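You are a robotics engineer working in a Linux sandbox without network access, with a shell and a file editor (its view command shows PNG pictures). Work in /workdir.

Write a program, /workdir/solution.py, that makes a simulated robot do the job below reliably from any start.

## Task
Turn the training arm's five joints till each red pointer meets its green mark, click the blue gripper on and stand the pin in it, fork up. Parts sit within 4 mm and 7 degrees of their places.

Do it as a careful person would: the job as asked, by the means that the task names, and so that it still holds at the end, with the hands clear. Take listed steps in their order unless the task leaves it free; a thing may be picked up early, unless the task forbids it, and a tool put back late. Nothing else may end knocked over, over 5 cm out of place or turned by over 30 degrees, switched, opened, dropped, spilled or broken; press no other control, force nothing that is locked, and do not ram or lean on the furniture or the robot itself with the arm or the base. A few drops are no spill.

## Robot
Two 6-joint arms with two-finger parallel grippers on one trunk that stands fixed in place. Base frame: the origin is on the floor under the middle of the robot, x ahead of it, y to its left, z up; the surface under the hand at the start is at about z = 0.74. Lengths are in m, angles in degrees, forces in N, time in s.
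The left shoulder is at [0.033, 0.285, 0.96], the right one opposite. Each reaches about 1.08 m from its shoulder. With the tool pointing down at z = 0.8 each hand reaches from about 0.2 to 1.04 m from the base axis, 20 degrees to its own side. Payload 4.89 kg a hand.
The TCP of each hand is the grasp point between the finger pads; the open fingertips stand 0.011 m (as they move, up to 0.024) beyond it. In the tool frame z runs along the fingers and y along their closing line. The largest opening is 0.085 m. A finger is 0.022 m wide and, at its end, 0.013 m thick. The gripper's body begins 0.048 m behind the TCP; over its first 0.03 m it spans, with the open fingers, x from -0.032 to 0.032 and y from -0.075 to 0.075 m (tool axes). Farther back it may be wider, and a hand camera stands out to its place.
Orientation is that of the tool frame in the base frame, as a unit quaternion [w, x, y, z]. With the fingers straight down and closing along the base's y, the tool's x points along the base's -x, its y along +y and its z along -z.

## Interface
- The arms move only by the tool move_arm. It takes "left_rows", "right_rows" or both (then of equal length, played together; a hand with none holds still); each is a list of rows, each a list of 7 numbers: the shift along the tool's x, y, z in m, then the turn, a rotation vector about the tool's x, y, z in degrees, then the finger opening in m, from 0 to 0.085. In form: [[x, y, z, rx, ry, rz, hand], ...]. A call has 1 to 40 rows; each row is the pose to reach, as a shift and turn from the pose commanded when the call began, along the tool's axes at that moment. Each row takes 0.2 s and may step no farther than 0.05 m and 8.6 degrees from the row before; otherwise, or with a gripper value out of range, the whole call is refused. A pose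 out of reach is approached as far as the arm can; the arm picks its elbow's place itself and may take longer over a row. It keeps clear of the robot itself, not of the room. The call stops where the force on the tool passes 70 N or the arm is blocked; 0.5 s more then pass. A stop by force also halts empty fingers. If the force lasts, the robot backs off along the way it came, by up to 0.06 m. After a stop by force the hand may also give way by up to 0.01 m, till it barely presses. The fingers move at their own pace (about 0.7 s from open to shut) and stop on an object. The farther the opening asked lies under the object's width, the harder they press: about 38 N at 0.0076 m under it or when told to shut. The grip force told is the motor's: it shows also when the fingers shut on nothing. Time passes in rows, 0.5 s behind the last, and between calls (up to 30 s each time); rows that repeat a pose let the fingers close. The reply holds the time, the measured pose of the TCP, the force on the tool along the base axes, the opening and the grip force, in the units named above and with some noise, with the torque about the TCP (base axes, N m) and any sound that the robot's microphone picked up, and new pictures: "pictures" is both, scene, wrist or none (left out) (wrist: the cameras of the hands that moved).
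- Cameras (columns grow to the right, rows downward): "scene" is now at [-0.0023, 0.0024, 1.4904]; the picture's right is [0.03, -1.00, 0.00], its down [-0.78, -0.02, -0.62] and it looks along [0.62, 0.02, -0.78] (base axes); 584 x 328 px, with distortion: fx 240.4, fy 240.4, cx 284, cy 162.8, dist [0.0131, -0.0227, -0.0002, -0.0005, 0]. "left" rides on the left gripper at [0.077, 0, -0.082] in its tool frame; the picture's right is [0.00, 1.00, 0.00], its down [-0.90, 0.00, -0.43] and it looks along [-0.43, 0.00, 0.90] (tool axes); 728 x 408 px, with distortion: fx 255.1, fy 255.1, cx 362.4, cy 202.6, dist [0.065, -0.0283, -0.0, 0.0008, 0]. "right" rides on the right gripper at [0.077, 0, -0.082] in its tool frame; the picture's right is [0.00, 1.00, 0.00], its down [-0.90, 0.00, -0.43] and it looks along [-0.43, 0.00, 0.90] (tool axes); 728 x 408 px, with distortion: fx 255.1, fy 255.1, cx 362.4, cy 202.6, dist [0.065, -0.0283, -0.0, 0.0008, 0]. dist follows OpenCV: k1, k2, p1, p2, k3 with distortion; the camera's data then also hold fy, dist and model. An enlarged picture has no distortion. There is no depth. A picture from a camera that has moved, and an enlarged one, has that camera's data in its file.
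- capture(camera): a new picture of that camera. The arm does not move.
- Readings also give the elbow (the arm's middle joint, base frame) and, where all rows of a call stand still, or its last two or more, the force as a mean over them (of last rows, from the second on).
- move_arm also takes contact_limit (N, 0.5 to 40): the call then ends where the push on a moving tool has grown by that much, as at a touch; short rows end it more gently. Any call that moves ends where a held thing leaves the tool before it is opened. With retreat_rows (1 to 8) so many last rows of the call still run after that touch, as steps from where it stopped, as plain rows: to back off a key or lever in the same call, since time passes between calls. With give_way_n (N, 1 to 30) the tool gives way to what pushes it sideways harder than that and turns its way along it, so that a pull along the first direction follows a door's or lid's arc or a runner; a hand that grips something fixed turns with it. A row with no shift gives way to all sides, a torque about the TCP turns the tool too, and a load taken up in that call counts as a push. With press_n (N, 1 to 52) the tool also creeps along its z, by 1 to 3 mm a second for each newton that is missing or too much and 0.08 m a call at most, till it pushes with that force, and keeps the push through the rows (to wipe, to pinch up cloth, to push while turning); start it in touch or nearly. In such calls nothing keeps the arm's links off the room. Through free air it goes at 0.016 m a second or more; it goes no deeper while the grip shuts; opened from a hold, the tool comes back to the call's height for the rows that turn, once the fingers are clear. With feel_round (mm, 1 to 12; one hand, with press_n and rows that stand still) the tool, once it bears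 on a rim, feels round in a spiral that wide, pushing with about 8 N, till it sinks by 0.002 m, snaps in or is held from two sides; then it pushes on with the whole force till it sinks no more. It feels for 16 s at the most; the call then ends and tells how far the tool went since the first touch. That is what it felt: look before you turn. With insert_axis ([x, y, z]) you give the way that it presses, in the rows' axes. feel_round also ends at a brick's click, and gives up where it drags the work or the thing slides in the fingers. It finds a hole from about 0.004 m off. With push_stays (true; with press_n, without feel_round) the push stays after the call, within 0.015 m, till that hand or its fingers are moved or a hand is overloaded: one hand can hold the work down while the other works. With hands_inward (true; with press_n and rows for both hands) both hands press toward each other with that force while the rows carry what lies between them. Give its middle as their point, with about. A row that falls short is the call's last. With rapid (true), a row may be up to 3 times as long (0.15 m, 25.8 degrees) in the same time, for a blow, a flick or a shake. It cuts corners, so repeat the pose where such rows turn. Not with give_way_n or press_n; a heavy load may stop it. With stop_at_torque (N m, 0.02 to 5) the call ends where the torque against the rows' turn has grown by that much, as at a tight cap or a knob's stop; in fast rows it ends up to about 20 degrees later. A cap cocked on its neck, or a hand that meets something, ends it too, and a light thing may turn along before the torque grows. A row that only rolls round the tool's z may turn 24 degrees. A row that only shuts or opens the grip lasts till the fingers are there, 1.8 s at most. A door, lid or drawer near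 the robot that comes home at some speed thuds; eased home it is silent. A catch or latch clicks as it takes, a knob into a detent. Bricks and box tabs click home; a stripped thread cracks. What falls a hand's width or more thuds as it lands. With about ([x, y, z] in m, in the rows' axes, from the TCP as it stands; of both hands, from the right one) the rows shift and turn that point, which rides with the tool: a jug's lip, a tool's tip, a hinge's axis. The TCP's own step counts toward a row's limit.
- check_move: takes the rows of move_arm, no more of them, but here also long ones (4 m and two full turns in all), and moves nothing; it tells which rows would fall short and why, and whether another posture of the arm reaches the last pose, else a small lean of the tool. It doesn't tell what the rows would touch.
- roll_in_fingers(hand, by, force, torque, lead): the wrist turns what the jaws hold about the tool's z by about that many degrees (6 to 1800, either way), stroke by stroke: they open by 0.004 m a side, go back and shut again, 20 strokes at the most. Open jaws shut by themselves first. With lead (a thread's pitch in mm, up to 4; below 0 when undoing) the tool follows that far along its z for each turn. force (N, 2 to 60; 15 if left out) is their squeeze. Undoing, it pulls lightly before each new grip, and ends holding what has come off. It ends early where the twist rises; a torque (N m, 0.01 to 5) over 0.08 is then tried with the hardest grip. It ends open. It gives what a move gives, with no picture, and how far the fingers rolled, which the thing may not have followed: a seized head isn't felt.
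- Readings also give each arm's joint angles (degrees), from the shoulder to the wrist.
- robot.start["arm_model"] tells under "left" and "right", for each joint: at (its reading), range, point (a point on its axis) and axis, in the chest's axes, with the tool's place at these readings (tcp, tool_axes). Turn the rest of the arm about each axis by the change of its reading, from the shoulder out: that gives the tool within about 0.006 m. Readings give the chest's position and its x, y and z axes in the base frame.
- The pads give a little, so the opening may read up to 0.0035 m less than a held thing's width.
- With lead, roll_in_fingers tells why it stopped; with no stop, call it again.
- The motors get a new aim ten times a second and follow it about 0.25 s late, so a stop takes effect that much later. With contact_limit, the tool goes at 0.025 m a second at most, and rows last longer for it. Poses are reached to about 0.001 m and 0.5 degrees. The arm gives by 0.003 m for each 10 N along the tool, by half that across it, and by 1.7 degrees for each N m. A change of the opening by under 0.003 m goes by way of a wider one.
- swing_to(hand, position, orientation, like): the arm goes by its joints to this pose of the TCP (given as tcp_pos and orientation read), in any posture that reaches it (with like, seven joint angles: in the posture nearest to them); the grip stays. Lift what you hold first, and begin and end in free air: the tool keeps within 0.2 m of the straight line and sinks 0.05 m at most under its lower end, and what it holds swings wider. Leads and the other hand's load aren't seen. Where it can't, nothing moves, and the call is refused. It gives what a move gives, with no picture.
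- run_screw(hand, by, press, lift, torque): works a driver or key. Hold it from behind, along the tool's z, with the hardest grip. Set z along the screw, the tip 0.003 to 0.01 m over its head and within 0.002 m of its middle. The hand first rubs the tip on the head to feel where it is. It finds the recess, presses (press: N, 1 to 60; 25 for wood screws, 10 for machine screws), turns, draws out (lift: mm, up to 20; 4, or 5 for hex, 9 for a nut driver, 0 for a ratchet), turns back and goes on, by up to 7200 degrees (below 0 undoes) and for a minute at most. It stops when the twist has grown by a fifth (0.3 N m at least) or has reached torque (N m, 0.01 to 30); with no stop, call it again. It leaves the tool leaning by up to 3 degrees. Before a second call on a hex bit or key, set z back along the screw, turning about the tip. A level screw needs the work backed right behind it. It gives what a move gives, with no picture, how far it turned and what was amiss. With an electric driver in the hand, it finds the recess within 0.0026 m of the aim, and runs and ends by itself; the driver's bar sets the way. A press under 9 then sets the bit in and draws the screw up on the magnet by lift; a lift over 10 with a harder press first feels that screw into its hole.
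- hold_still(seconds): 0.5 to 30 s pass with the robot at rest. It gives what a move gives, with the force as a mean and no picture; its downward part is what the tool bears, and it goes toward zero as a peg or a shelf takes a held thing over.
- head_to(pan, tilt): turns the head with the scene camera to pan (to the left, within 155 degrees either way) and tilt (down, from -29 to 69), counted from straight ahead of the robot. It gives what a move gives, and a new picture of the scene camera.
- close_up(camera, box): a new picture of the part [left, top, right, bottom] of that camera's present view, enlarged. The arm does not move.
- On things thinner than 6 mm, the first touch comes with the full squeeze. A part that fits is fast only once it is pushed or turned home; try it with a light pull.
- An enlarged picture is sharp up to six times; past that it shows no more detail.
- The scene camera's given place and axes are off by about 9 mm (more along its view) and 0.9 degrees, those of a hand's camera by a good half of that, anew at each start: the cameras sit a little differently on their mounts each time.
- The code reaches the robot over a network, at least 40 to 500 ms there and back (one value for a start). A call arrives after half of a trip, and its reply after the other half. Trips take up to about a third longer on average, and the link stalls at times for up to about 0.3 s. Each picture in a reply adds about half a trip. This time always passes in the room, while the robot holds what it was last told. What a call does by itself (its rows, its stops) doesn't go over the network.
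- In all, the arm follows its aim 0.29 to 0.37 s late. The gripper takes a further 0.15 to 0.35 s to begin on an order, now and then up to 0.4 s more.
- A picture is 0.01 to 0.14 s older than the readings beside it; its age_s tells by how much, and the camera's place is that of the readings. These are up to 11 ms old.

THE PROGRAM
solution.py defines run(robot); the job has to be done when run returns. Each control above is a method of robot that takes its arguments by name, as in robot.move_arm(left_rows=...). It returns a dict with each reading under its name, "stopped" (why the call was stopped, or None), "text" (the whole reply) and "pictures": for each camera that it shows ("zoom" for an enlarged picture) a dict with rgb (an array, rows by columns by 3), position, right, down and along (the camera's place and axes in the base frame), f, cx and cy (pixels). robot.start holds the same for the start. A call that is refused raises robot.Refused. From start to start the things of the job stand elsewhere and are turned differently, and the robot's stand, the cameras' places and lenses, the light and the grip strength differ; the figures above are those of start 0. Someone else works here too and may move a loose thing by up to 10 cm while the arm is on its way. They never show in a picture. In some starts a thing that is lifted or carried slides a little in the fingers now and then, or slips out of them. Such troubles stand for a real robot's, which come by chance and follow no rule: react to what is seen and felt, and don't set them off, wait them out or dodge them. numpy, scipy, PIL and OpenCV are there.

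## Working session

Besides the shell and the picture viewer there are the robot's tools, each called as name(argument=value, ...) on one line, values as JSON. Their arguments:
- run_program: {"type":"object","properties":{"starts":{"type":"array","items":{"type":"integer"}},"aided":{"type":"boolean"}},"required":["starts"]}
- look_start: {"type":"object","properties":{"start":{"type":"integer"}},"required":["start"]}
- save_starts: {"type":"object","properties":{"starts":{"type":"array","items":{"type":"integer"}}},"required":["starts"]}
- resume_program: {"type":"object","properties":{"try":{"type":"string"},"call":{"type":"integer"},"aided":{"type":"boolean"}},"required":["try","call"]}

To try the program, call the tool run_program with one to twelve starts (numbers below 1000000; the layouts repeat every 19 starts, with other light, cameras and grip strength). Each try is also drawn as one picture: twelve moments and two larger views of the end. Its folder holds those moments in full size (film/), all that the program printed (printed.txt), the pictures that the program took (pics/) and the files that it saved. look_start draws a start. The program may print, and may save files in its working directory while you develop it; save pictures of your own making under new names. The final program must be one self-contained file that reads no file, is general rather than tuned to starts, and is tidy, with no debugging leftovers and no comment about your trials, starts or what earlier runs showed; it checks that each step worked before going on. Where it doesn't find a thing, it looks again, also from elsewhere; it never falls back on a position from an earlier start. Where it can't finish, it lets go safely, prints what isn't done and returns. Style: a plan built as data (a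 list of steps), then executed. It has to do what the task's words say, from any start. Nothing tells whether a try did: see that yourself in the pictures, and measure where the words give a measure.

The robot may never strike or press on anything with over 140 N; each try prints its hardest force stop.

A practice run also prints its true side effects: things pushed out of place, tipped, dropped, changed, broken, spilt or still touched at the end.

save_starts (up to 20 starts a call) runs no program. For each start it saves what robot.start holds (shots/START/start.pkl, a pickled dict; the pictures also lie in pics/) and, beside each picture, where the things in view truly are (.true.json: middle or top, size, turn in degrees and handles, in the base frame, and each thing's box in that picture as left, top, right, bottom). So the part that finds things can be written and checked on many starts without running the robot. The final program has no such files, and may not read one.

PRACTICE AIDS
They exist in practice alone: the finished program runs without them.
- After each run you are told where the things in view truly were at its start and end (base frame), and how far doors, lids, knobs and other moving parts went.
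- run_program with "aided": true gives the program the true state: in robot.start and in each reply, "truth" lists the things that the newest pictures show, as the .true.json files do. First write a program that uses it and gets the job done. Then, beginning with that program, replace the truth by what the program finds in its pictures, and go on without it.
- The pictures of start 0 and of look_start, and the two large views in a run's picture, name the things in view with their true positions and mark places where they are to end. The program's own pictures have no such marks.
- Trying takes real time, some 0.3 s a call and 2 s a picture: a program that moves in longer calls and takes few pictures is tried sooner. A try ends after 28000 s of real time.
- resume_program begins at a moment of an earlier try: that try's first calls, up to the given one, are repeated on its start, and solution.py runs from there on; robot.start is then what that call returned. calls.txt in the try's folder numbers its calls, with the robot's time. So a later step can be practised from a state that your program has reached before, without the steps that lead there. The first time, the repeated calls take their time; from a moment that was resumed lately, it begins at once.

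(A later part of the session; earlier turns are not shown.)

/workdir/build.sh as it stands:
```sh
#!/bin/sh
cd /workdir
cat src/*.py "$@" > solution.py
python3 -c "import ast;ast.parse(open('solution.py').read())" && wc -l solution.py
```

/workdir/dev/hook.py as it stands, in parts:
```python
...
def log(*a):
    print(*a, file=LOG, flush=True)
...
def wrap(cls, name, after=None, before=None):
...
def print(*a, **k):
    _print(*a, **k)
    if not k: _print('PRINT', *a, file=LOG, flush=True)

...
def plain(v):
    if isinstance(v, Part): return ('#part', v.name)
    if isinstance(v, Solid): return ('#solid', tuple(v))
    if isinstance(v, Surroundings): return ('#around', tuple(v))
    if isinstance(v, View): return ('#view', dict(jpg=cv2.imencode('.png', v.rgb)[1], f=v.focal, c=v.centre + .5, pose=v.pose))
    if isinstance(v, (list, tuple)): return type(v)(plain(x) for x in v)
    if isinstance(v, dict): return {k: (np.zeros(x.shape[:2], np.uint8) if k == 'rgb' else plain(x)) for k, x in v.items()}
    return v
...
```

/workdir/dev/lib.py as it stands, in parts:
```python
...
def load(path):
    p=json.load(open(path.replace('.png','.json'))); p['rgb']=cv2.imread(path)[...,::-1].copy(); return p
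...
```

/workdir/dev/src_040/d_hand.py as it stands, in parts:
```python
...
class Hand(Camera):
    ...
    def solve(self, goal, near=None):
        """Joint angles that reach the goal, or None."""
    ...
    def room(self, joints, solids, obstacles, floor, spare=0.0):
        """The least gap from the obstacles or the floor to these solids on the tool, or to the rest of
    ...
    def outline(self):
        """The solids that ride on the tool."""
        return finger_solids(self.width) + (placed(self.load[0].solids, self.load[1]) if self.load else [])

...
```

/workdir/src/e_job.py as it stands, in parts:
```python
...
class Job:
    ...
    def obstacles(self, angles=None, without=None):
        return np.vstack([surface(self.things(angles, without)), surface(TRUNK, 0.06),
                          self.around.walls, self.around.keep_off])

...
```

```bash
cd /workdir/runs/040_start127/pics && python3 /workdir/dev/mont.py /tmp/m.png 4 -s0.55 366_zoom.png 383_zoom.png 390_zoom.png 396_zoom.png 404_zoom.png 428_zoom.png 442_zoom.png 447_zoom.png 452_zoom.png 473_zoom.png 474_zoom.png 480_zoom.png 504_zoom.png 505_zoom.png 544_zoom.png 545_zoom.png 575_zoom.png 587_zoom.png 600_zoom.png 607_zoom.png; cat /workdir/dev/mont.py | head -30
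```

```text
import sys,cv2,numpy as np
def mont(out,files,cols,rot=False,scale=1.0):
    ims=[cv2.imread(f) for f in files]
    if rot: ims=[cv2.rotate(i,cv2.ROTATE_180) for i in ims]
    H=max(i.shape[0] for i in ims);W=max(i.shape[1] for i in ims)
    ims=[cv2.copyMakeBorder(i,0,H-i.shape[0],0,W-i.shape[1],cv2.BORDER_CONSTANT) for i in ims]
    for i,f in zip(ims,files): cv2.putText(i,'/'.join(f.split('/')[-3::2])[:-4],(3,14),0,0.5,(0,255,255),1)
    while len(ims)%cols: ims.append(np.zeros_like(ims[0]))
    m=np.vstack([np.hstack(ims[i:i+cols]) for i in range(0,len(ims),cols)])
    if scale!=1: m=cv2.resize(m,None,fx=scale,fy=scale,interpolation=cv2.INTER_AREA if scale<1 else cv2.INTER_CUBIC)
    cv2.imwrite(out,m)
if __name__=='__main__':
    a=sys.argv[1:]; rot='-r' in a; a=[x for x in a if x!='-r']
    sc=[float(x[2:]) for x in a if x.startswith('-s')]; a=[x for x in a if not x.startswith('-s')]
    mont(a[0],a[2:],int(a[1]),rot,sc[0] if sc else 1)
```

View /tmp/m.png

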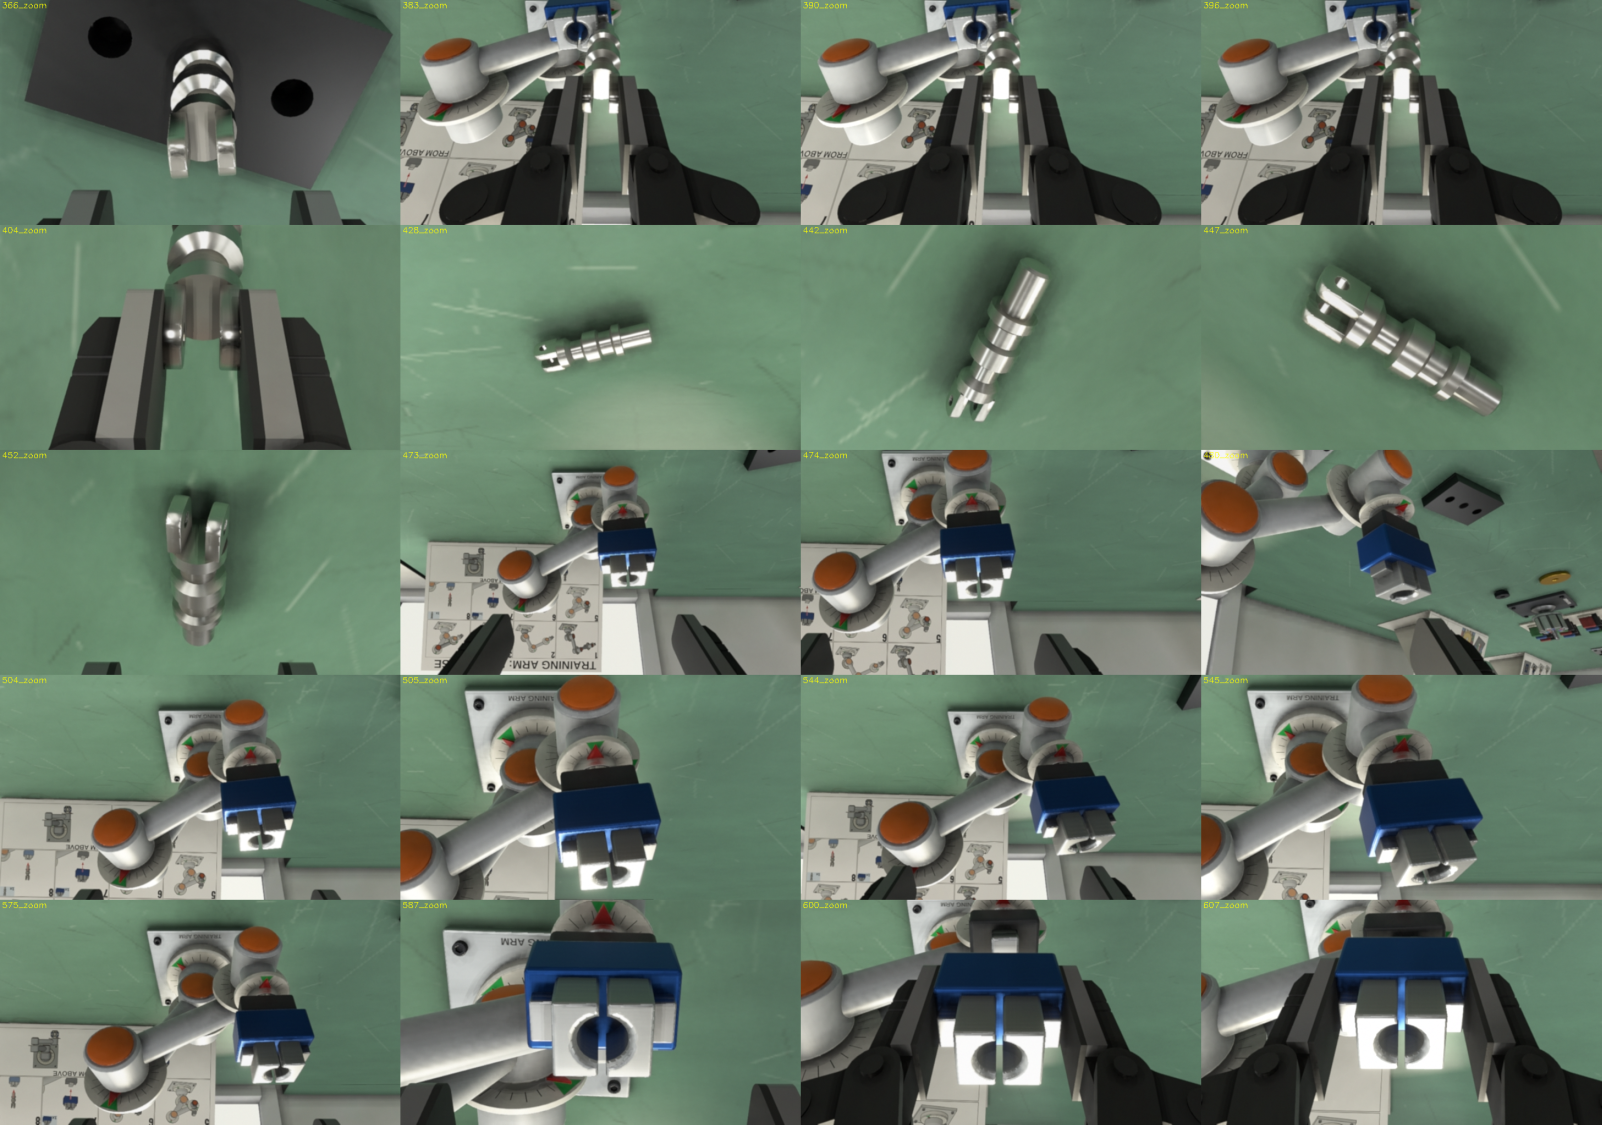

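```bash
cd /workdir/runs/040_start127/pics && python3 - <<'E'
import cv2,numpy as np,json
ims=[]
for n in ['272_scene','353_scene','416_scene','655_scene']:
    i=cv2.imread(n+'.png')[110:220,230:360]; i=cv2.resize(i,None,fx=3,fy=3,interpolation=cv2.INTER_CUBIC); cv2.putText(i,n,(3,14),0,0.5,(0,255,255),1); ims.append(i)
a=np.hstack(ims)
ims=[]
for n in ['349_zoom','350_zoom','473_zoom','474_zoom']:
    i=cv2.imread(n+'.png'); i=cv2.resize(i,(780,437)); cv2.putText(i,n,(3,14),0,0.5,(0,255,255),1); ims.append(i)
b=np.vstack([np.hstack(ims[:2]),np.hstack(ims[2:])])
cv2.imwrite('/tmp/m.png',np.vstack([a,b]))
for n in ['349_zoom','366_zoom','383_zoom','390_zoom','396_zoom','404_zoom','473_zoom']:
    d=json.load(open(n+'.json')); print(n,{k:(np.round(v,3).tolist() if not isinstance(v,str) else v) for k,v in d.items() if k in('position','along','right')})
E
```

```text
349_zoom {'position': [0.297, -0.056, 1.047], 'right': [0.001, 1.0, 0.0], 'along': [0.85, -0.0, -0.526]}
366_zoom {'position': [0.378, 0.178, 0.937], 'right': [-0.541, 0.841, 0.0], 'along': [0.364, 0.234, -0.901]}
383_zoom {'position': [0.358, -0.019, 1.129], 'right': [-0.021, 1.0, 0.008], 'along': [0.434, 0.017, -0.901]}
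390_zoom {'position': [0.358, -0.019, 1.129], 'right': [-0.021, 1.0, 0.007], 'along': [0.431, 0.016, -0.902]}
396_zoom {'position': [0.358, -0.019, 1.128], 'right': [-0.021, 1.0, 0.007], 'along': [0.431, 0.015, -0.902]}
404_zoom {'position': [0.456, -0.311, 0.942], 'right': [1.0, -0.02, -0.003], 'along': [0.003, 0.275, -0.962]}
473_zoom {'position': [0.297, -0.056, 1.048], 'right': [-0.001, 1.0, -0.002], 'along': [0.847, -0.0, -0.532]}
```

View /tmp/m.png

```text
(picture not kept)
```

```bash
cd /workdir && cat src/d_hand.py
```

```text
# ---------------------------------------------------------------- the robot

class Camera:
    """One of the robot's cameras, with the correction of its mount found so far."""

    def __init__(self, robot, name):
        self.robot, self.name = robot, name
        self.lens = robot.start["pictures"][name]
        self.mount = np.zeros(6)
        self.base = None   # the training arm's base plate as this camera places it, once calibrated

    def enlarged(self, given, points, margin, cover=()):
        """A View of the points and a margin in metres round them, from the camera's given pose."""
        local = moved(inv(given @ pose_of(self.mount)), np.reshape(points, (-1, 3)))
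        depth = np.maximum(local[:, 2:], 0.03)
        focal, size = self.lens["f"], np.array(self.lens["rgb"].shape[1::-1])
        pixels = local[:, :2] / depth * focal + (self.lens["cx"], self.lens["cy"])
        low, high = (pixels - margin * focal / depth).min(0), (pixels + margin * focal / depth).max(0)
        extent = size * np.clip(((high - low) / size).max(), 1 / 6, 1)
        corner = np.clip((low + high - extent) / 2, 0, size - extent)
        reply = self.robot.close_up(camera=self.name, box=[int(v) for v in np.r_[corner, corner + extent]])
        return View(reply["pictures"]["zoom"], self.mount, cover)


class Head(Camera):
    def __init__(self, robot):
        super().__init__(robot, "scene")
        self.given = camera_pose(self.lens)

    def face(self, pan, tilt):
        self.given = camera_pose(self.robot.head_to(pan=pan, tilt=tilt)["pictures"]["scene"])

    def view(self, points, margin):
        return self.enlarged(self.given, points, margin)


class Hand(Camera):
    """An arm with its gripper and camera."""

    WIDE = 0.085
    EMPTY = 0.008
    REAL_JOINTS = [0, 1, 3, 4, 5, 6]
    EASY = np.array([(-120, -80, 14, 15, 25, -168), (120, 100, 155, 235, 155, 168)])
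    LINK_RADIUS = 0.06
    GIVE = np.array([0.00015, 0.00015, 0.0003])

    def __init__(self, robot, name):
        super().__init__(robot, name)
        model = robot.start["arm_model"][name]
        chest = shift(robot.start["chest position"])
        chest[:3, :3] = np.transpose(robot.start["chest axes"])
        self.rest, self.range, self.points, self.axes = (
            np.array(model[key], float)[self.REAL_JOINTS] for key in ("at", "range", "point", "axis"))
        self.points, self.axes = moved(chest, self.points), self.axes @ chest[:3, :3].T
        self.tool = shift(model["tcp"])
        self.tool[:3, :3] = Rotation.from_matrix(np.transpose(model["tool_axes"])).as_matrix()
        self.tool = chest @ self.tool
        self.sounds = []
        self.note(robot.start)
        self.aim, self.opening = self.pose, self.WIDE
        self.eye = inv(self.pose) @ camera_pose(self.lens)
        self.home = shift((0.36, np.sign(self.points[0, 1]) * 0.55, 1.17)) @ DOWN
        self.load = None      # (part, its pose in the tool's frame)
        self.dead_ends = []   # tool poses to which no way was found since the last grip

    def note(self, reply):
        w, x, y, z = reply[self.name + "_orientation"]
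        self.pose = shift(reply[self.name + "_tcp_pos"])
        self.pose[:3, :3] = Rotation.from_quat([x, y, z, w]).as_matrix()
        self.joints = np.array(reply[self.name + "_joint angles"], float)[self.REAL_JOINTS]
        self.force = np.array(reply[self.name + "_contact_force"], float)
        self.width = reply[self.name + "_width"]
        self.rested, self.barred = False, []
        for text in reply["text"].splitlines():
            if text.startswith("heard:"):
                self.sounds += text[6:].replace(",", " ").split()

    # kinematics

    def forward(self, joints):
        """The tool's pose, and a point on each joint's axis with that axis."""
        pose, points, axes = np.eye(4), [], []
        for point, axis, angle in zip(self.points, self.axes, joints - self.rest):
            points.append(pose[:3, :3] @ point + pose[:3, 3])
            axes.append(pose[:3, :3] @ axis)
            about = turn(axis, angle)
            about[:3, 3] = point - about[:3, :3] @ point
            pose = pose @ about
        return pose @ self.tool, np.array(points), np.array(axes)

    def solve(self, goal, near=None):
        """Joint angles that reach the goal, or None."""
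        joints = (self.rest if near is None else near).copy()
        for _ in range(25):
            tool, points, axes = self.forward(joints)
            miss = np.r_[goal[:3, 3] - tool[:3, 3], 0.3 * cv2.Rodrigues(goal[:3, :3] @ tool[:3, :3].T)[0].ravel()]
            if norm(miss) < 1e-4:
                return joints
            slopes = np.vstack([np.cross(axes, tool[:3, 3] - points).T, 0.3 * axes.T])
            step = np.degrees(np.linalg.solve(slopes.T @ slopes + 1e-4 * np.eye(6), slopes.T @ miss))
            joints = joints + step * min(1, 25 / np.abs(step).max())
            joints[5] = (joints[5] + 180) % 360 - 180
            joints[:5] = np.clip(joints[:5], *self.range[:5].T)
        return None

    def is_easy(self, joints):
        return joints is not None and (joints > self.EASY[0]).all() and (joints < self.EASY[1]).all()

    def room(self, joints, solids, obstacles, floor, spare=0.0):
        """The least gap from the obstacles or the floor to these solids on the tool, or to the rest of
        the hand and arm grown by spare."""
        tool, points, axes = self.forward(joints)
        local = moved(inv(tool), obstacles)
        local = np.vstack([local[(np.abs(local + 0.08 * Z) < 0.17).all(1)], (1, 1, 1)])
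        gaps = []
        for index, solid in enumerate(HAND_BODY + solids):
            half, upward = norm(solid.map[:3, :3], axis=0), (tool @ solid.map)[2]
            offsets = np.abs((local - solid.map[:3, 3]) @ (solid.map[:3, :3] / half)) - half
            gap = min(np.sqrt((np.maximum(offsets, 0) ** 2).sum(1).min()), upward[3] - np.abs(upward[:3]).sum() - floor)
            gaps.append(gap - spare * (index < len(HAND_BODY)))
        corner = points[4] + (points[5] - points[4]) @ axes[4] * axes[4]
        bends = [*points[2:5], corner, corner + 0.04 * tool[:3, 2]]
        for a, b in zip(bends, bends[1:]):
            a = a + 0.02 * (a - b) / norm(a - b)
            share = np.clip((obstacles - a) @ (b - a) / ((b - a) @ (b - a)), 0, 1)
            gap = min(norm(obstacles - a - share[:, None] * (b - a), axis=1).min(), a[2] - floor, b[2] - floor)
            gaps.append(gap - self.LINK_RADIUS - spare)
        return min(*gaps, 0.04)

    def has_room(self, joints, least, *among):
        return self.is_easy(joints) and self.room(joints, *among) > least

    def span(self, start, end):
        """How long the even way between two sets of joint angles is, with a degree counted as 5 mm."""
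        tools = [self.forward(joints)[0] for joints in np.linspace(start, end, 5)]
        return 4 * (np.array([apart(a, b) for a, b in zip(tools, tools[1:])]) * (1, 0.005)).max() + 1e-6

    def detours(self, pose, joints):
        """Joint angles of places to pass through near a pose: drawn back, raised or moved aside."""
        poses = [shift(up * Z) @ backed(pose, back) for back, up in (
            (0.04, 0), (0.08, 0), (0.15, 0), (0, 0.06), (0, 0.13), (0, 0.21), (0.1, 0.2))]
        poses += [shift(side * axis + up * Z) @ pose
                  for axis, side, up in product((X, Y), (-0.07, 0.07), (0.01, 0.18))]
        found = [self.solve(via, joints) for via in poses]
        return [via for via in found if via is not None] + [joints - (0, lift, 0, 0, 0, 0) for lift in (5, 12, 22)]

    def first_missed(self, stops):
        """The index of the first of these joint angles that the robot would not get to, one after the other,
        clear of its own body; None if it would get to all."""
        way = [(index, self.forward(joints)[0]) for index, (a, b) in enumerate(zip([self.joints, *stops], stops))
               for joints in np.linspace(a, b, 2 + int(self.span(a, b) / 0.12))[1:]][:40]
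        try:
            reply = self.robot.check_move(**{self.name + "_rows": self.rows(pose for _, pose in way)})
        except self.robot.Refused:
            return 0
        short = re.search(r"fall short\D*(\d+)", reply["text"])
        return way[min(int(short[1]), len(way)) - 1][0] if short else None

    def may_reach(self, stops):
        """Whether it would get to all, without asking again about much the same posture until the arm has moved."""
        if any(np.abs(stops[-1] - joints).max() < 4 for joints in self.barred):
            return False
        if self.first_missed(stops) is None:
            return True
        self.barred.append(stops[-1])
        return False

    # motion

    def rows(self, poses):
        """The poses as rows from the present aim, with a turn counted on past half a circle."""
        rows, last = [], np.zeros(3)
        for pose in poses:
            offset, rotation = np.split(vector_of(inv(self.aim) @ pose), 2)
            other_way = rotation * (1 - 360 / (norm(rotation) + 1e-9))
            last = other_way if norm(other_way - last) < norm(rotation - last) and norm(rotation) > 20 else rotation
            rows.append([*map(float, (*offset, *last, self.opening))])
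        return rows

    def follow(self, poses, **options):
        """Play the poses; False if the move was stopped or fell short."""
        self.sounds = []
        for first in range(0, len(poses), 40):
            some = poses[first:first + 40]
            reply = self.robot.move_arm(**{self.name + "_rows": self.rows(some)}, **options)
            self.note(reply)
            if reply["stopped"] or apart(self.pose, some[-1])[0] > 0.012:
                self.aim = self.pose
                return False
            self.aim = some[-1]
        return True

    def glide(self, goal, step=0.015, **options):
        """Go straight to the goal, keeping the offset by which the arm now follows its aim."""
        return self.follow(line(self.aim, self.aim @ inv(self.pose) @ goal, step), **options)

    def nudge(self, goal, ahead=np.eye(4)):
        """Make up for most of the way from the measured pose to the goal, plus a step ahead; then rest."""
        aim = ahead @ self.aim @ pose_of(0.6 * vector_of(inv(self.pose) @ goal))
        self.follow(line(self.aim, aim, 0.005, 2) + [aim] * 3)

    def settle(self, goal, within=0.0005):
        """Bring the measured pose onto a goal in free air."""
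        if apart(self.pose, goal)[0] > 0.003:
            self.glide(goal, 0.005)
        for _ in range(4):
            distance, angle = apart(self.pose, goal)
            if distance < within and angle < 0.4:
                break
            self.nudge(goal)

    def relax(self, free_force):
        """Give way until the hand no longer pushes on what it grips."""
        for _ in range(3):
            push = (self.force - free_force) @ self.pose[:3, :3]
            if norm(push) < 2:
                break
            self.follow([self.aim @ shift(np.clip(push * self.GIVE, -0.003, 0.003))] * 4)

    def set_fingers(self, opening):
        opening = float(np.clip(opening, 0, self.WIDE))
        if opening != self.opening:
            self.opening = opening
            self.follow([self.aim])

    def pause(self, seconds=0.5):
        self.note(self.robot.hold_still(seconds=seconds))
        self.rested = True

    def blindness(self, hold):
        """By how many degrees the camera looks too nearly along the axis of a thing held like this."""
        sight = moved(hold, self.eye[:3, 3]) - hold[:3, 3]
        return max(0.0, 40 - np.degrees(np.arccos(abs(sight[2]) / norm(sight))))

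    def carrying(self, pose):
        """The tool's pose that has its load at the given pose."""
        return pose @ inv(self.load[1])

    def load_at(self, tool):
        """Where the middle of the load is with the tool at that pose."""
        return self.load[0].middle(tool @ self.load[1])

    def outline(self):
        """The solids that ride on the tool."""
        return finger_solids(self.width) + (placed(self.load[0].solids, self.load[1]) if self.load else [])

    # looking

    def viewpoint(self, target, distance, bearing, slant):
        """The tool's pose that has the target in the camera's picture, clear of the fingers,
        seen along a bearing and slant degrees off plumb."""
        sight = self.eye @ turn(X, 13)
        tool = turn(Z, bearing) @ turn(Y, np.degrees(np.arccos(sight[2, 2])) - slant) @ DOWN
        eye = tool @ sight
        return shift(target - distance * eye[:3, 2] - eye[:3, 3]) @ tool

    def view(self, points, margin):
        if not self.rested:
            self.pause()
        return self.enlarged(self.pose @ self.eye, points, margin, placed(finger_solids(self.width), self.pose))
```

```bash
cd /workdir && cat dev/dry.py; sed -n 80,140p dev/hook.py; grep -n "HAND_BODY" -A12 src/a_shapes.py | head -50; grep -n "def finger_solids" -A10 src/a_shapes.py; grep -n "def surface" -A22 src/a_shapes.py; grep -n "def line" -A10 src/a_shapes.py
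```

```text
"""Dry run of the planner: no robot, perfect sight."""
exec(open('dev/lib.py').read())
import time,os
OUT=[];PATHS=[];BASE=[0]
def follow(h,poses,**k):
    for a,b in zip([h.aim]+list(poses),poses):
        d,an=apart(a,b); assert d<0.05 and an<8.6,(d,an)
    for p in list(poses[::5])+[poses[-1]]:
        q=h.solve(p,h.joints); assert q is not None; h.joints=q
    if h.load and len(poses)>3:
        P=np.array([h.load[0].middle(p@h.load[1]) for p in poses])
        if P[:,2].max()>0.9 and np.ptp(P,axis=0).max()>0.08: OUT.append('[%d rows, %d high, z%.2f x%.2f risk %.0f]'%(len(P),(P[:,2]>0.89).sum(),P[:,2].max()-0.74,P[:,0].min()-BASE[0][0],1000*(0.45*np.exp(-(P[1:,0]-BASE[0][0]+0.264)/(0.045+0.15*(P[1:,2]-0.74)))*norm(np.diff(P,axis=0),axis=1)).sum())); PATHS.append(P-(*BASE[0],0.74))
    h.aim=h.pose=poses[-1]; h.rowcount=getattr(h,'rowcount',0)+len(poses); return True
Hand.first_missed=lambda *a:None
Hand.follow=follow; Hand.pause=lambda h,*a:None; Hand.view=lambda h,*a:None; Head.view=Hand.view; Head.face=lambda *a:None
def setf(h,o): h.opening=o; h.width=o if o>0 else h.expect
Hand.set_fingers=setf
_ci=Job.close_in
def ci(j,tool,w):
    j.hand.expect=w; OUT.append(f"{j.hand.name[0]}{tilt_of(tool):.0f}/{w*1000:.0f}"); return _ci(j,tool,w)
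Job.close_in=ci
Job.felt_angles=lambda j,l,h,g:g
Job.fit_arm=lambda j,c,*a,**k:(j.base,j.angles,c.mount)
Job.confirm_angles=Job.sits=Job.shows=lambda *a:True
Job.look_at_load=lambda *a:True
Job.look_again=lambda j,part,pose,v:pose
def insert(j):
    h=j.hand; part=h.load[0]; seat=j.bring(j.seats(part),part.depth+0.02); h.follow(line(h.aim,h.carrying(seat))); OUT.append('>%.0f|'%tilt_of(h.aim))
    j.let_go(); j.mounted.append(part); j.unread=5
Job.insert=insert
_sb=Job.stand_before
def sb(j,*a):
    r=_sb(j,*a)
    if not r: OUT.append('NOVIEW%s'%(a[1:],))
    return r
Job.stand_before=sb
print=lambda *a,_p=print,**k:_p(*a,**k) if k else OUT.append(a[0])
def dry(n,gp=None,pp=None,joints=True,mounted=()):
    j,t=fakejob(n); BASE[0]=BASES[n]; OUT.clear(); t0=time.time()
    P={GRIPPER.name:gp if gp is not None else shift((*t['blue gripper']['centre'][:2],0.7393))@turn(Z,t['blue gripper']['yaw']),
       PIN.name:pp if pp is not None else shift((*t['sample clevis pin']['centre'][:2],0.7433))@turn(Z,t['sample clevis pin']['yaw'])}
    def find(part):
        j.park(); j.loose['block']=placed(BLOCK,shift((*t['sample clevis pin']['centre'][:2],0.7393))@turn(Z,t['sample clevis pin']['yaw']-24))
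        if part is GRIPPER: j.loose[PIN.name]=placed(PIN.solids,P[PIN.name])
        j.loose[part.name]=placed(part.solids,P[part.name])
        return P[part.name]
    j.find=find
    lg=j.let_go
    def let_go():
        if j.hand.load:
            P[j.hand.load[0].name]=q=shift(0.002*Z)@j.hand.pose@j.hand.load[1]
            if q[2,3]<0.8: OUT.append('ASIDE%s%.0f'%(q[:2,3].round(2),q[2,2]))
        lg()
    j.let_go=let_go
    j.clear_view(); j.use(j.hands[0]); j.park()
    if not joints: j.angles=MARKS.copy(); j.mounted=list(mounted)
    left=execute([s for s in PLAN[3:] if joints or s.check],j)
    return not left,' '.join(OUT)+f' rows {sum(getattr(h,"rowcount",0) for h in j.hands)} {time.time()-t0:.0f}s'
if __name__=='__main__':
    for n in map(int,sys.argv[1:]): PATHS.clear(); print(n,*dry(n,joints=n==6 or not os.environ.get('NOJ')),flush=True); pickle.dump(PATHS,open(f'/tmp/paths_{n}.pkl','wb'))
wrap(Job, 'set_aside', lambda *a: log('SET ASIDE'))
wrap(Job, 'look_again', lambda r, j, part, *a: log('again', (part.middle(r) * 1000).round(1), 'axis', r[:3, 2]))
wrap(None, 'changes_since', lambda r, *a: log('changes', r[:5, :2].round(2).tolist()))
_print = print
def print(*a, **k):
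    _print(*a, **k)
    if not k: _print('PRINT', *a, file=LOG, flush=True)

# ---- state snapshots for resuming
CALLS = [0]
class Counting:
    def __init__(s, robot): s._r = robot; s.start = robot.start; s.Refused = robot.Refused
    def __getattr__(s, name):
        f = getattr(s._r, name)
        def g(**k):
            CALLS[0] += 1
            r = f(**k)
            if name == 'check_move': WHY[0] = r['text'][26:150].replace('\n', ' ')
            return r
        return g
VERBOSE = False
PARTS = {p.name: p for p in (GRIPPER, PIN)}
def plain(v):
    if isinstance(v, Part): return ('#part', v.name)
    if isinstance(v, Solid): return ('#solid', tuple(v))
    if isinstance(v, Surroundings): return ('#around', tuple(v))
    if isinstance(v, View): return ('#view', dict(jpg=cv2.imencode('.png', v.rgb)[1], f=v.focal, c=v.centre + .5, pose=v.pose))
    if isinstance(v, (list, tuple)): return type(v)(plain(x) for x in v)
    if isinstance(v, dict): return {k: (np.zeros(x.shape[:2], np.uint8) if k == 'rgb' else plain(x)) for k, x in v.items()}
    return v
def unplain(v):
    if isinstance(v, tuple) and len(v) == 2 and isinstance(v[0], str) and v[0] == '#view':
        d = v[1]; P = d['pose']
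        return View(dict(rgb=cv2.imdecode(d['jpg'], 1), f=d['f'], cx=d['c'][0], cy=d['c'][1], position=P[:3, 3], right=P[:3, 0], down=P[:3, 1], along=P[:3, 2]), np.zeros(6))
    if isinstance(v, tuple) and len(v) == 2 and isinstance(v[0], str) and v[0][0] == '#': return PARTS[v[1]] if v[0] == '#part' else (Solid if v[0] == '#solid' else Surroundings)(*v[1])
    if isinstance(v, (list, tuple)): return type(v)(unplain(x) for x in v)
    if isinstance(v, dict): return {k: unplain(x) for k, x in v.items()}
    return v
COUNT = [0]
def snapshot(j, words):
    f = lambda o: plain({k: ([] if k == 'views' else v) for k, v in o.__dict__.items() if k not in ('robot', 'head', 'hands', 'hand')})
    COUNT[0] += 1
    log('==', COUNT[0], words, 't', NOW[0], 'cpu', round(time.process_time()), 'call', CALLS[0])
    pickle.dump(dict(job=f(j), head=f(j.head), hands=[f(h) for h in j.hands], hand=j.hands.index(j.hand), calls=CALLS[0], done=list(DONE)),
                open(f'state_{COUNT[0]}.pkl', 'wb'))
DONE = set()
def logged(step):
    def action(j, *a):
        snapshot(j, step.words); getattr(j, step.action.__name__)(*a)
        if not step.check: DONE.add(step.words)
    return step._replace(action=action)
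PLAN = [logged(s) for s in PLAN]
def restore(robot, s):
    def make(cls, d):
        o = cls.__new__(cls); o.__dict__.update(unplain(d)); o.robot = robot; return o
    j = make(Job, s['job']); j.head = make(Head, s['head']); j.hands = [make(Hand, h) for h in s['hands']]; j.hand = j.hands[s['hand']]
    CALLS[0] = s['calls']; DONE.update(s['done'])
    return j
STATE = None
EXPERIMENT = None
_run = run
244:HAND_BODY = [cuboid(32, 75, -90, -48), cuboid(42, 42, -200, -80), cuboid(36, 22, -125, -70, at=(72, 0)),
245-             cuboid(16, 20, -122, -80, at=(-52, 0))]
246-LEAFLET_LEAN = 0.36   # how far a leaflet leans back for each metre of its height
247-BENCH = [(0.2, 0.45, 0.74), (0.2, -0.5, 0.74), (1.05, 0, 0.74), (0.9, 0, 1.0)]
248-TRUNK = [cuboid(90, 150, 800, 1550)]
249-
250-
251-Grasp = namedtuple("Grasp", "tool width doubt")
252-
253-
254-def grasps(grip, twist=0.0):
255-    """Tool poses in the frame of the gripped thing; narrow and deep ones are least in doubt."""
256-    for yaw, lean, bite in product((0, 90, 180, 270), grip.leans, grip.bites):
236:def finger_solids(opening):
237-    half, tip = opening / 2 / MM, fingertip(opening) / MM
238-    return [solid for side in (-1, 1) for solid in (
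239-        cuboid(11, 6.5, tip - 36, tip, at=(0, side * (half + 6.5))),
240-        cuboid(15, 16, -60, tip - 36, at=(0, side * (half + 16))))]
241-
242-
243-# The gripper's body, its stem, the hand camera and the plug opposite.
244-HAND_BODY = [cuboid(32, 75, -90, -48), cuboid(42, 42, -200, -80), cuboid(36, 22, -125, -70, at=(72, 0)),
245-             cuboid(16, 20, -122, -80, at=(-52, 0))]
246-LEAFLET_LEAN = 0.36   # how far a leaflet leans back for each metre of its height
115:def surface(solids, spacing=0.006):
116-    """Points spread over the solids' surfaces."""
117-    clouds = []
118-    for solid in solids:
119-        counts = np.ceil(2 * norm(solid.map[:3, :3], axis=0) / spacing).astype(int) + 1
120-        grid = np.stack(np.meshgrid(*(np.linspace(-1, 1, n) for n in counts)), -1).reshape(-1, 3)
121-        grid = grid[np.abs(grid).max(1) == 1]
122-        if solid.round:
123-            grid[:, :2] *= (np.abs(grid[:, :2]).max(1) / (norm(grid[:, :2], axis=1) + 1e-9))[:, None]
124-        clouds.append(moved(solid.map, grid))
125-    return np.vstack(clouds)
126-
127-
128-def _housing(radius, dial, height):
129-    solids = [cylinder(radius, -14, 15, "side"), cylinder(dial, 15, 18.6, "top foot"),
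130-              cylinder(radius - 4, -18, -14)]
131-    return placed(solids, shift(height * MM * Z) @ turn(Y, 90))
132-
133-
134-def _hub(radius):
135-    return placed([cylinder(radius, -16, 15, "side"), cylinder(radius - 4, 15, 20)], turn(Y, 90))
136-
137-
66:def line(start, end, step=0.02, degrees=5.0):
67-    """Poses along the straight way from start to end, without the start."""
68-    way = vector_of(inv(start) @ end)
69-    count = int(max(1, np.ceil(norm(way[:3]) / step), np.ceil(norm(way[3:]) / degrees)))
70-    return [start @ pose_of(way * k / count) for k in range(1, count + 1)]
71-
72-
73-def backed(tool, distance):
74-    return tool @ shift(-distance * Z)
75-
76-
```

```bash
cd /workdir && sed -n 140,175p dev/hook.py; cat dev/st.py; cat > dev/ways.py <<'E'
WAYS = []
def dumped(r, j, goal):
    if r and j.hand.load:
        h = j.hand
        among = h.outline(), j.obstacles(), j.table
        q, gaps = h.joints, []
        for p in r:
            q = h.solve(p, q); gaps.append(h.room(q, *among))
        log('   way', len(WAYS), 'gaps', (np.array(gaps) * 1000).round().astype(int).tolist())
        WAYS.append(dict(way=r, aim=h.aim, pose=h.pose, joints=h.joints, load=plain(h.load), width=h.width, base=j.base, angles=j.angles, mounted=plain(j.mounted), hand=h.name))
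        pickle.dump(WAYS, open('ways.pkl', 'wb'))
wrap(Job, 'route', dumped)
E
./build.sh dev/hook.py dev/ways.py
```

```text
_run = run
def run(robot):
    robot = Counting(robot)
    if STATE is None: return _run(robot)
    import base64, zlib
    s = pickle.loads(zlib.decompress(base64.b64decode(STATE))); j = restore(robot, s)
    if EXPERIMENT and EXPERIMENT(j, robot): return
    print('left', [step.words for step in execute([step for step in PLAN if step.words not in DONE], j)])
"""load a saved state offline: j = state('022_start18', 34)"""
exec(open('/workdir/dev/lib.py').read())
PARTS = {p.name: p for p in (GRIPPER, PIN)}
def unplain(v):
    if isinstance(v, tuple) and len(v) == 2 and isinstance(v[0], str) and v[0] == '#view':
        d = v[1]; P = d['pose']
        return View(dict(rgb=cv2.imdecode(d['jpg'], 1), f=d['f'], cx=d['c'][0], cy=d['c'][1], position=P[:3, 3], right=P[:3, 0], down=P[:3, 1], along=P[:3, 2]), np.zeros(6))
    if isinstance(v, tuple) and len(v) == 2 and isinstance(v[0], str) and v[0][0] == '#': return PARTS[v[1]] if v[0] == '#part' else (Solid if v[0] == '#solid' else Surroundings)(*v[1])
    if isinstance(v, (list, tuple)): return type(v)(unplain(x) for x in v)
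    if isinstance(v, dict): return {k: unplain(x) for k, x in v.items()}
    return v
def state(run,n):
    s=pickle.load(open(f'/workdir/runs/{run}/state_{n}.pkl','rb'))
    def make(cls,d):
        o=cls.__new__(cls); o.__dict__.update(unplain(d)); o.robot=None; return o
    j=make(Job,s['job']); j.head=make(Head,s['head']); j.hands=[make(Hand,h) for h in s['hands']]; j.hand=j.hands[s['hand']]
    if hasattr(j,'walls'): j.around=Surroundings(j.walls[j.walls[:,0]<j.walls[:,0].max()] if len(j.walls) else j.walls,j.walls[-1080:],j.edge if hasattr(j,'edge') else 0.2,-0.6)
    for h in j.hands: h.dead_ends=getattr(h,'dead_ends',[])
    return j
Hand.first_missed=lambda *a:None
def pics_at(run,place,j,most=0.3,first=0):
    """hand close-ups centred on a place"""
    out=[]
    for f in sorted(glob.glob(f'/workdir/runs/{run}/pics/*_zoom.json'),key=lambda f:int(f.split('/')[-1].split('_')[0])):
        p=json.load(open(f)); l=moved(inv(camera_pose(p)),place)
        if int(f.split('/')[-1].split('_')[0])<first or not 0<l[2]<most: continue
        px=l[:2]/l[2]*p['f']+(p['cx'],p['cy'])
        if norm(px-(364,204))<120: out.append(f.replace('.json','.png'))
    return out
2029 solution.py
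```

run_program(starts=[127])

```text
start 127: the program ran to its end; ended at 1196 s after 519 calls; force stops 0; side effects: none; picture: runs/041_start127/film.png
truly, at the start (base frame, m): sample clevis pin middle [0.441, 0.218, 0.778], turned -53.0 degrees; blue gripper middle [0.454, -0.16, 0.759], turned -91.0 degrees; training arm wrist middle [0.59, 0.146, 0.875], turned to 120.0 degrees (shut 120.0, open 0.0); training arm flange middle [0.617, 0.171, 0.854], turned to 90.0 degrees (shut 90.0, open 0.0); training arm forearm middle [0.577, 0.078, 0.908], turned to -60.0 degrees (shut -60.0, open 0.0); training arm upper link middle [0.547, -0.009, 0.888], turned to 60.0 degrees (shut 60.0, open 0.0); black pin block middle [0.441, 0.218, 0.749], turned -77.0 degrees; training arm turret middle [0.554, -0.059, 0.807], turned to -45.0 degrees (shut -45.0, open 0.0); leaflet middle [0.769, -0.247, 0.873], turned -92.0 degrees
truly, at the end (base frame, m): sample clevis pin middle [0.509, -0.369, 0.749], turned 83.0 degrees; blue gripper middle [0.435, -0.016, 0.955], turned 90.0 degrees; training arm upper link middle [0.514, -0.091, 0.888], turned to -0.1 degrees (shut 60.0, open 0.0); training arm forearm middle [0.474, -0.067, 0.908], turned to 0.4 degrees (shut -60.0, open 0.0); leaflet middle [0.769, -0.247, 0.873], turned -92.0 degrees; training arm flange middle [0.435, -0.016, 0.929], turned to 0.4 degrees (shut 90.0, open 0.0); gold cover disc middle [0.425, 0.65, 0.744], turned -90.0 degrees; training arm wrist middle [0.435, -0.016, 0.886], turned to -0.3 degrees (shut 120.0, open 0.0); training arm turret middle [0.554, -0.06, 0.807], turned to -0.2 degrees (shut -45.0, open 0.0)
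truly, parts that move: training arm wrist turns from 120 (shut) to 0 (open) degrees: 120 at the start, -0.3 to 120.2 on the way, -0.3 at the end; training arm flange turns from 90 (shut) to 0 (open) degrees: 90 at the start, 0.2 to 90.3 on the way, 0.4 at the end; training arm forearm turns from -60 (shut) to 0 (open) degrees: -60 at the start, -60 to 0.4 on the way, 0.4 at the end; training arm upper link turns from 60 (shut) to 0 (open) degrees: 60 at the start, -0.3 to 60.1 on the way, -0.1 at the end; training arm turret turns from -45 (shut) to 0 (open) degrees: -45 at the start, -45.1 to 1.1 on the way, -0.2 at the end
While trying to stand the pin in the gripper: the pin slipped out of the fingers.
While trying to stand the pin in the gripper: there is no room to bring the pin where it should go.
While trying to stand the pin in the gripper: there is no room to bring the pin where it should go.
While trying to stand the pin in the gripper: there is no room to bring the pin where it should go.
While trying to stand the pin in the gripper: there is no room to bring the pin where it should go.
While trying to stand the pin in the gripper: there is no room to bring the pin where it should go.
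While trying to stand the pin in the gripper: there is no room to bring the pin where it should go.
While trying to stand the pin in the gripper: there is no room to bring the pin where it should go.
While trying to stand the pin in the gripper: there is no room to bring the pin where it should go.
While trying to stand the pin in the gripper: there is no room to bring the pin where it should go.
While clearing the hands: there is no room to bring the pin where it should go.
While clearing the hands: the pin slipped out of the fingers.
Not done: stand the pin in the gripper; take the hands clear.
```

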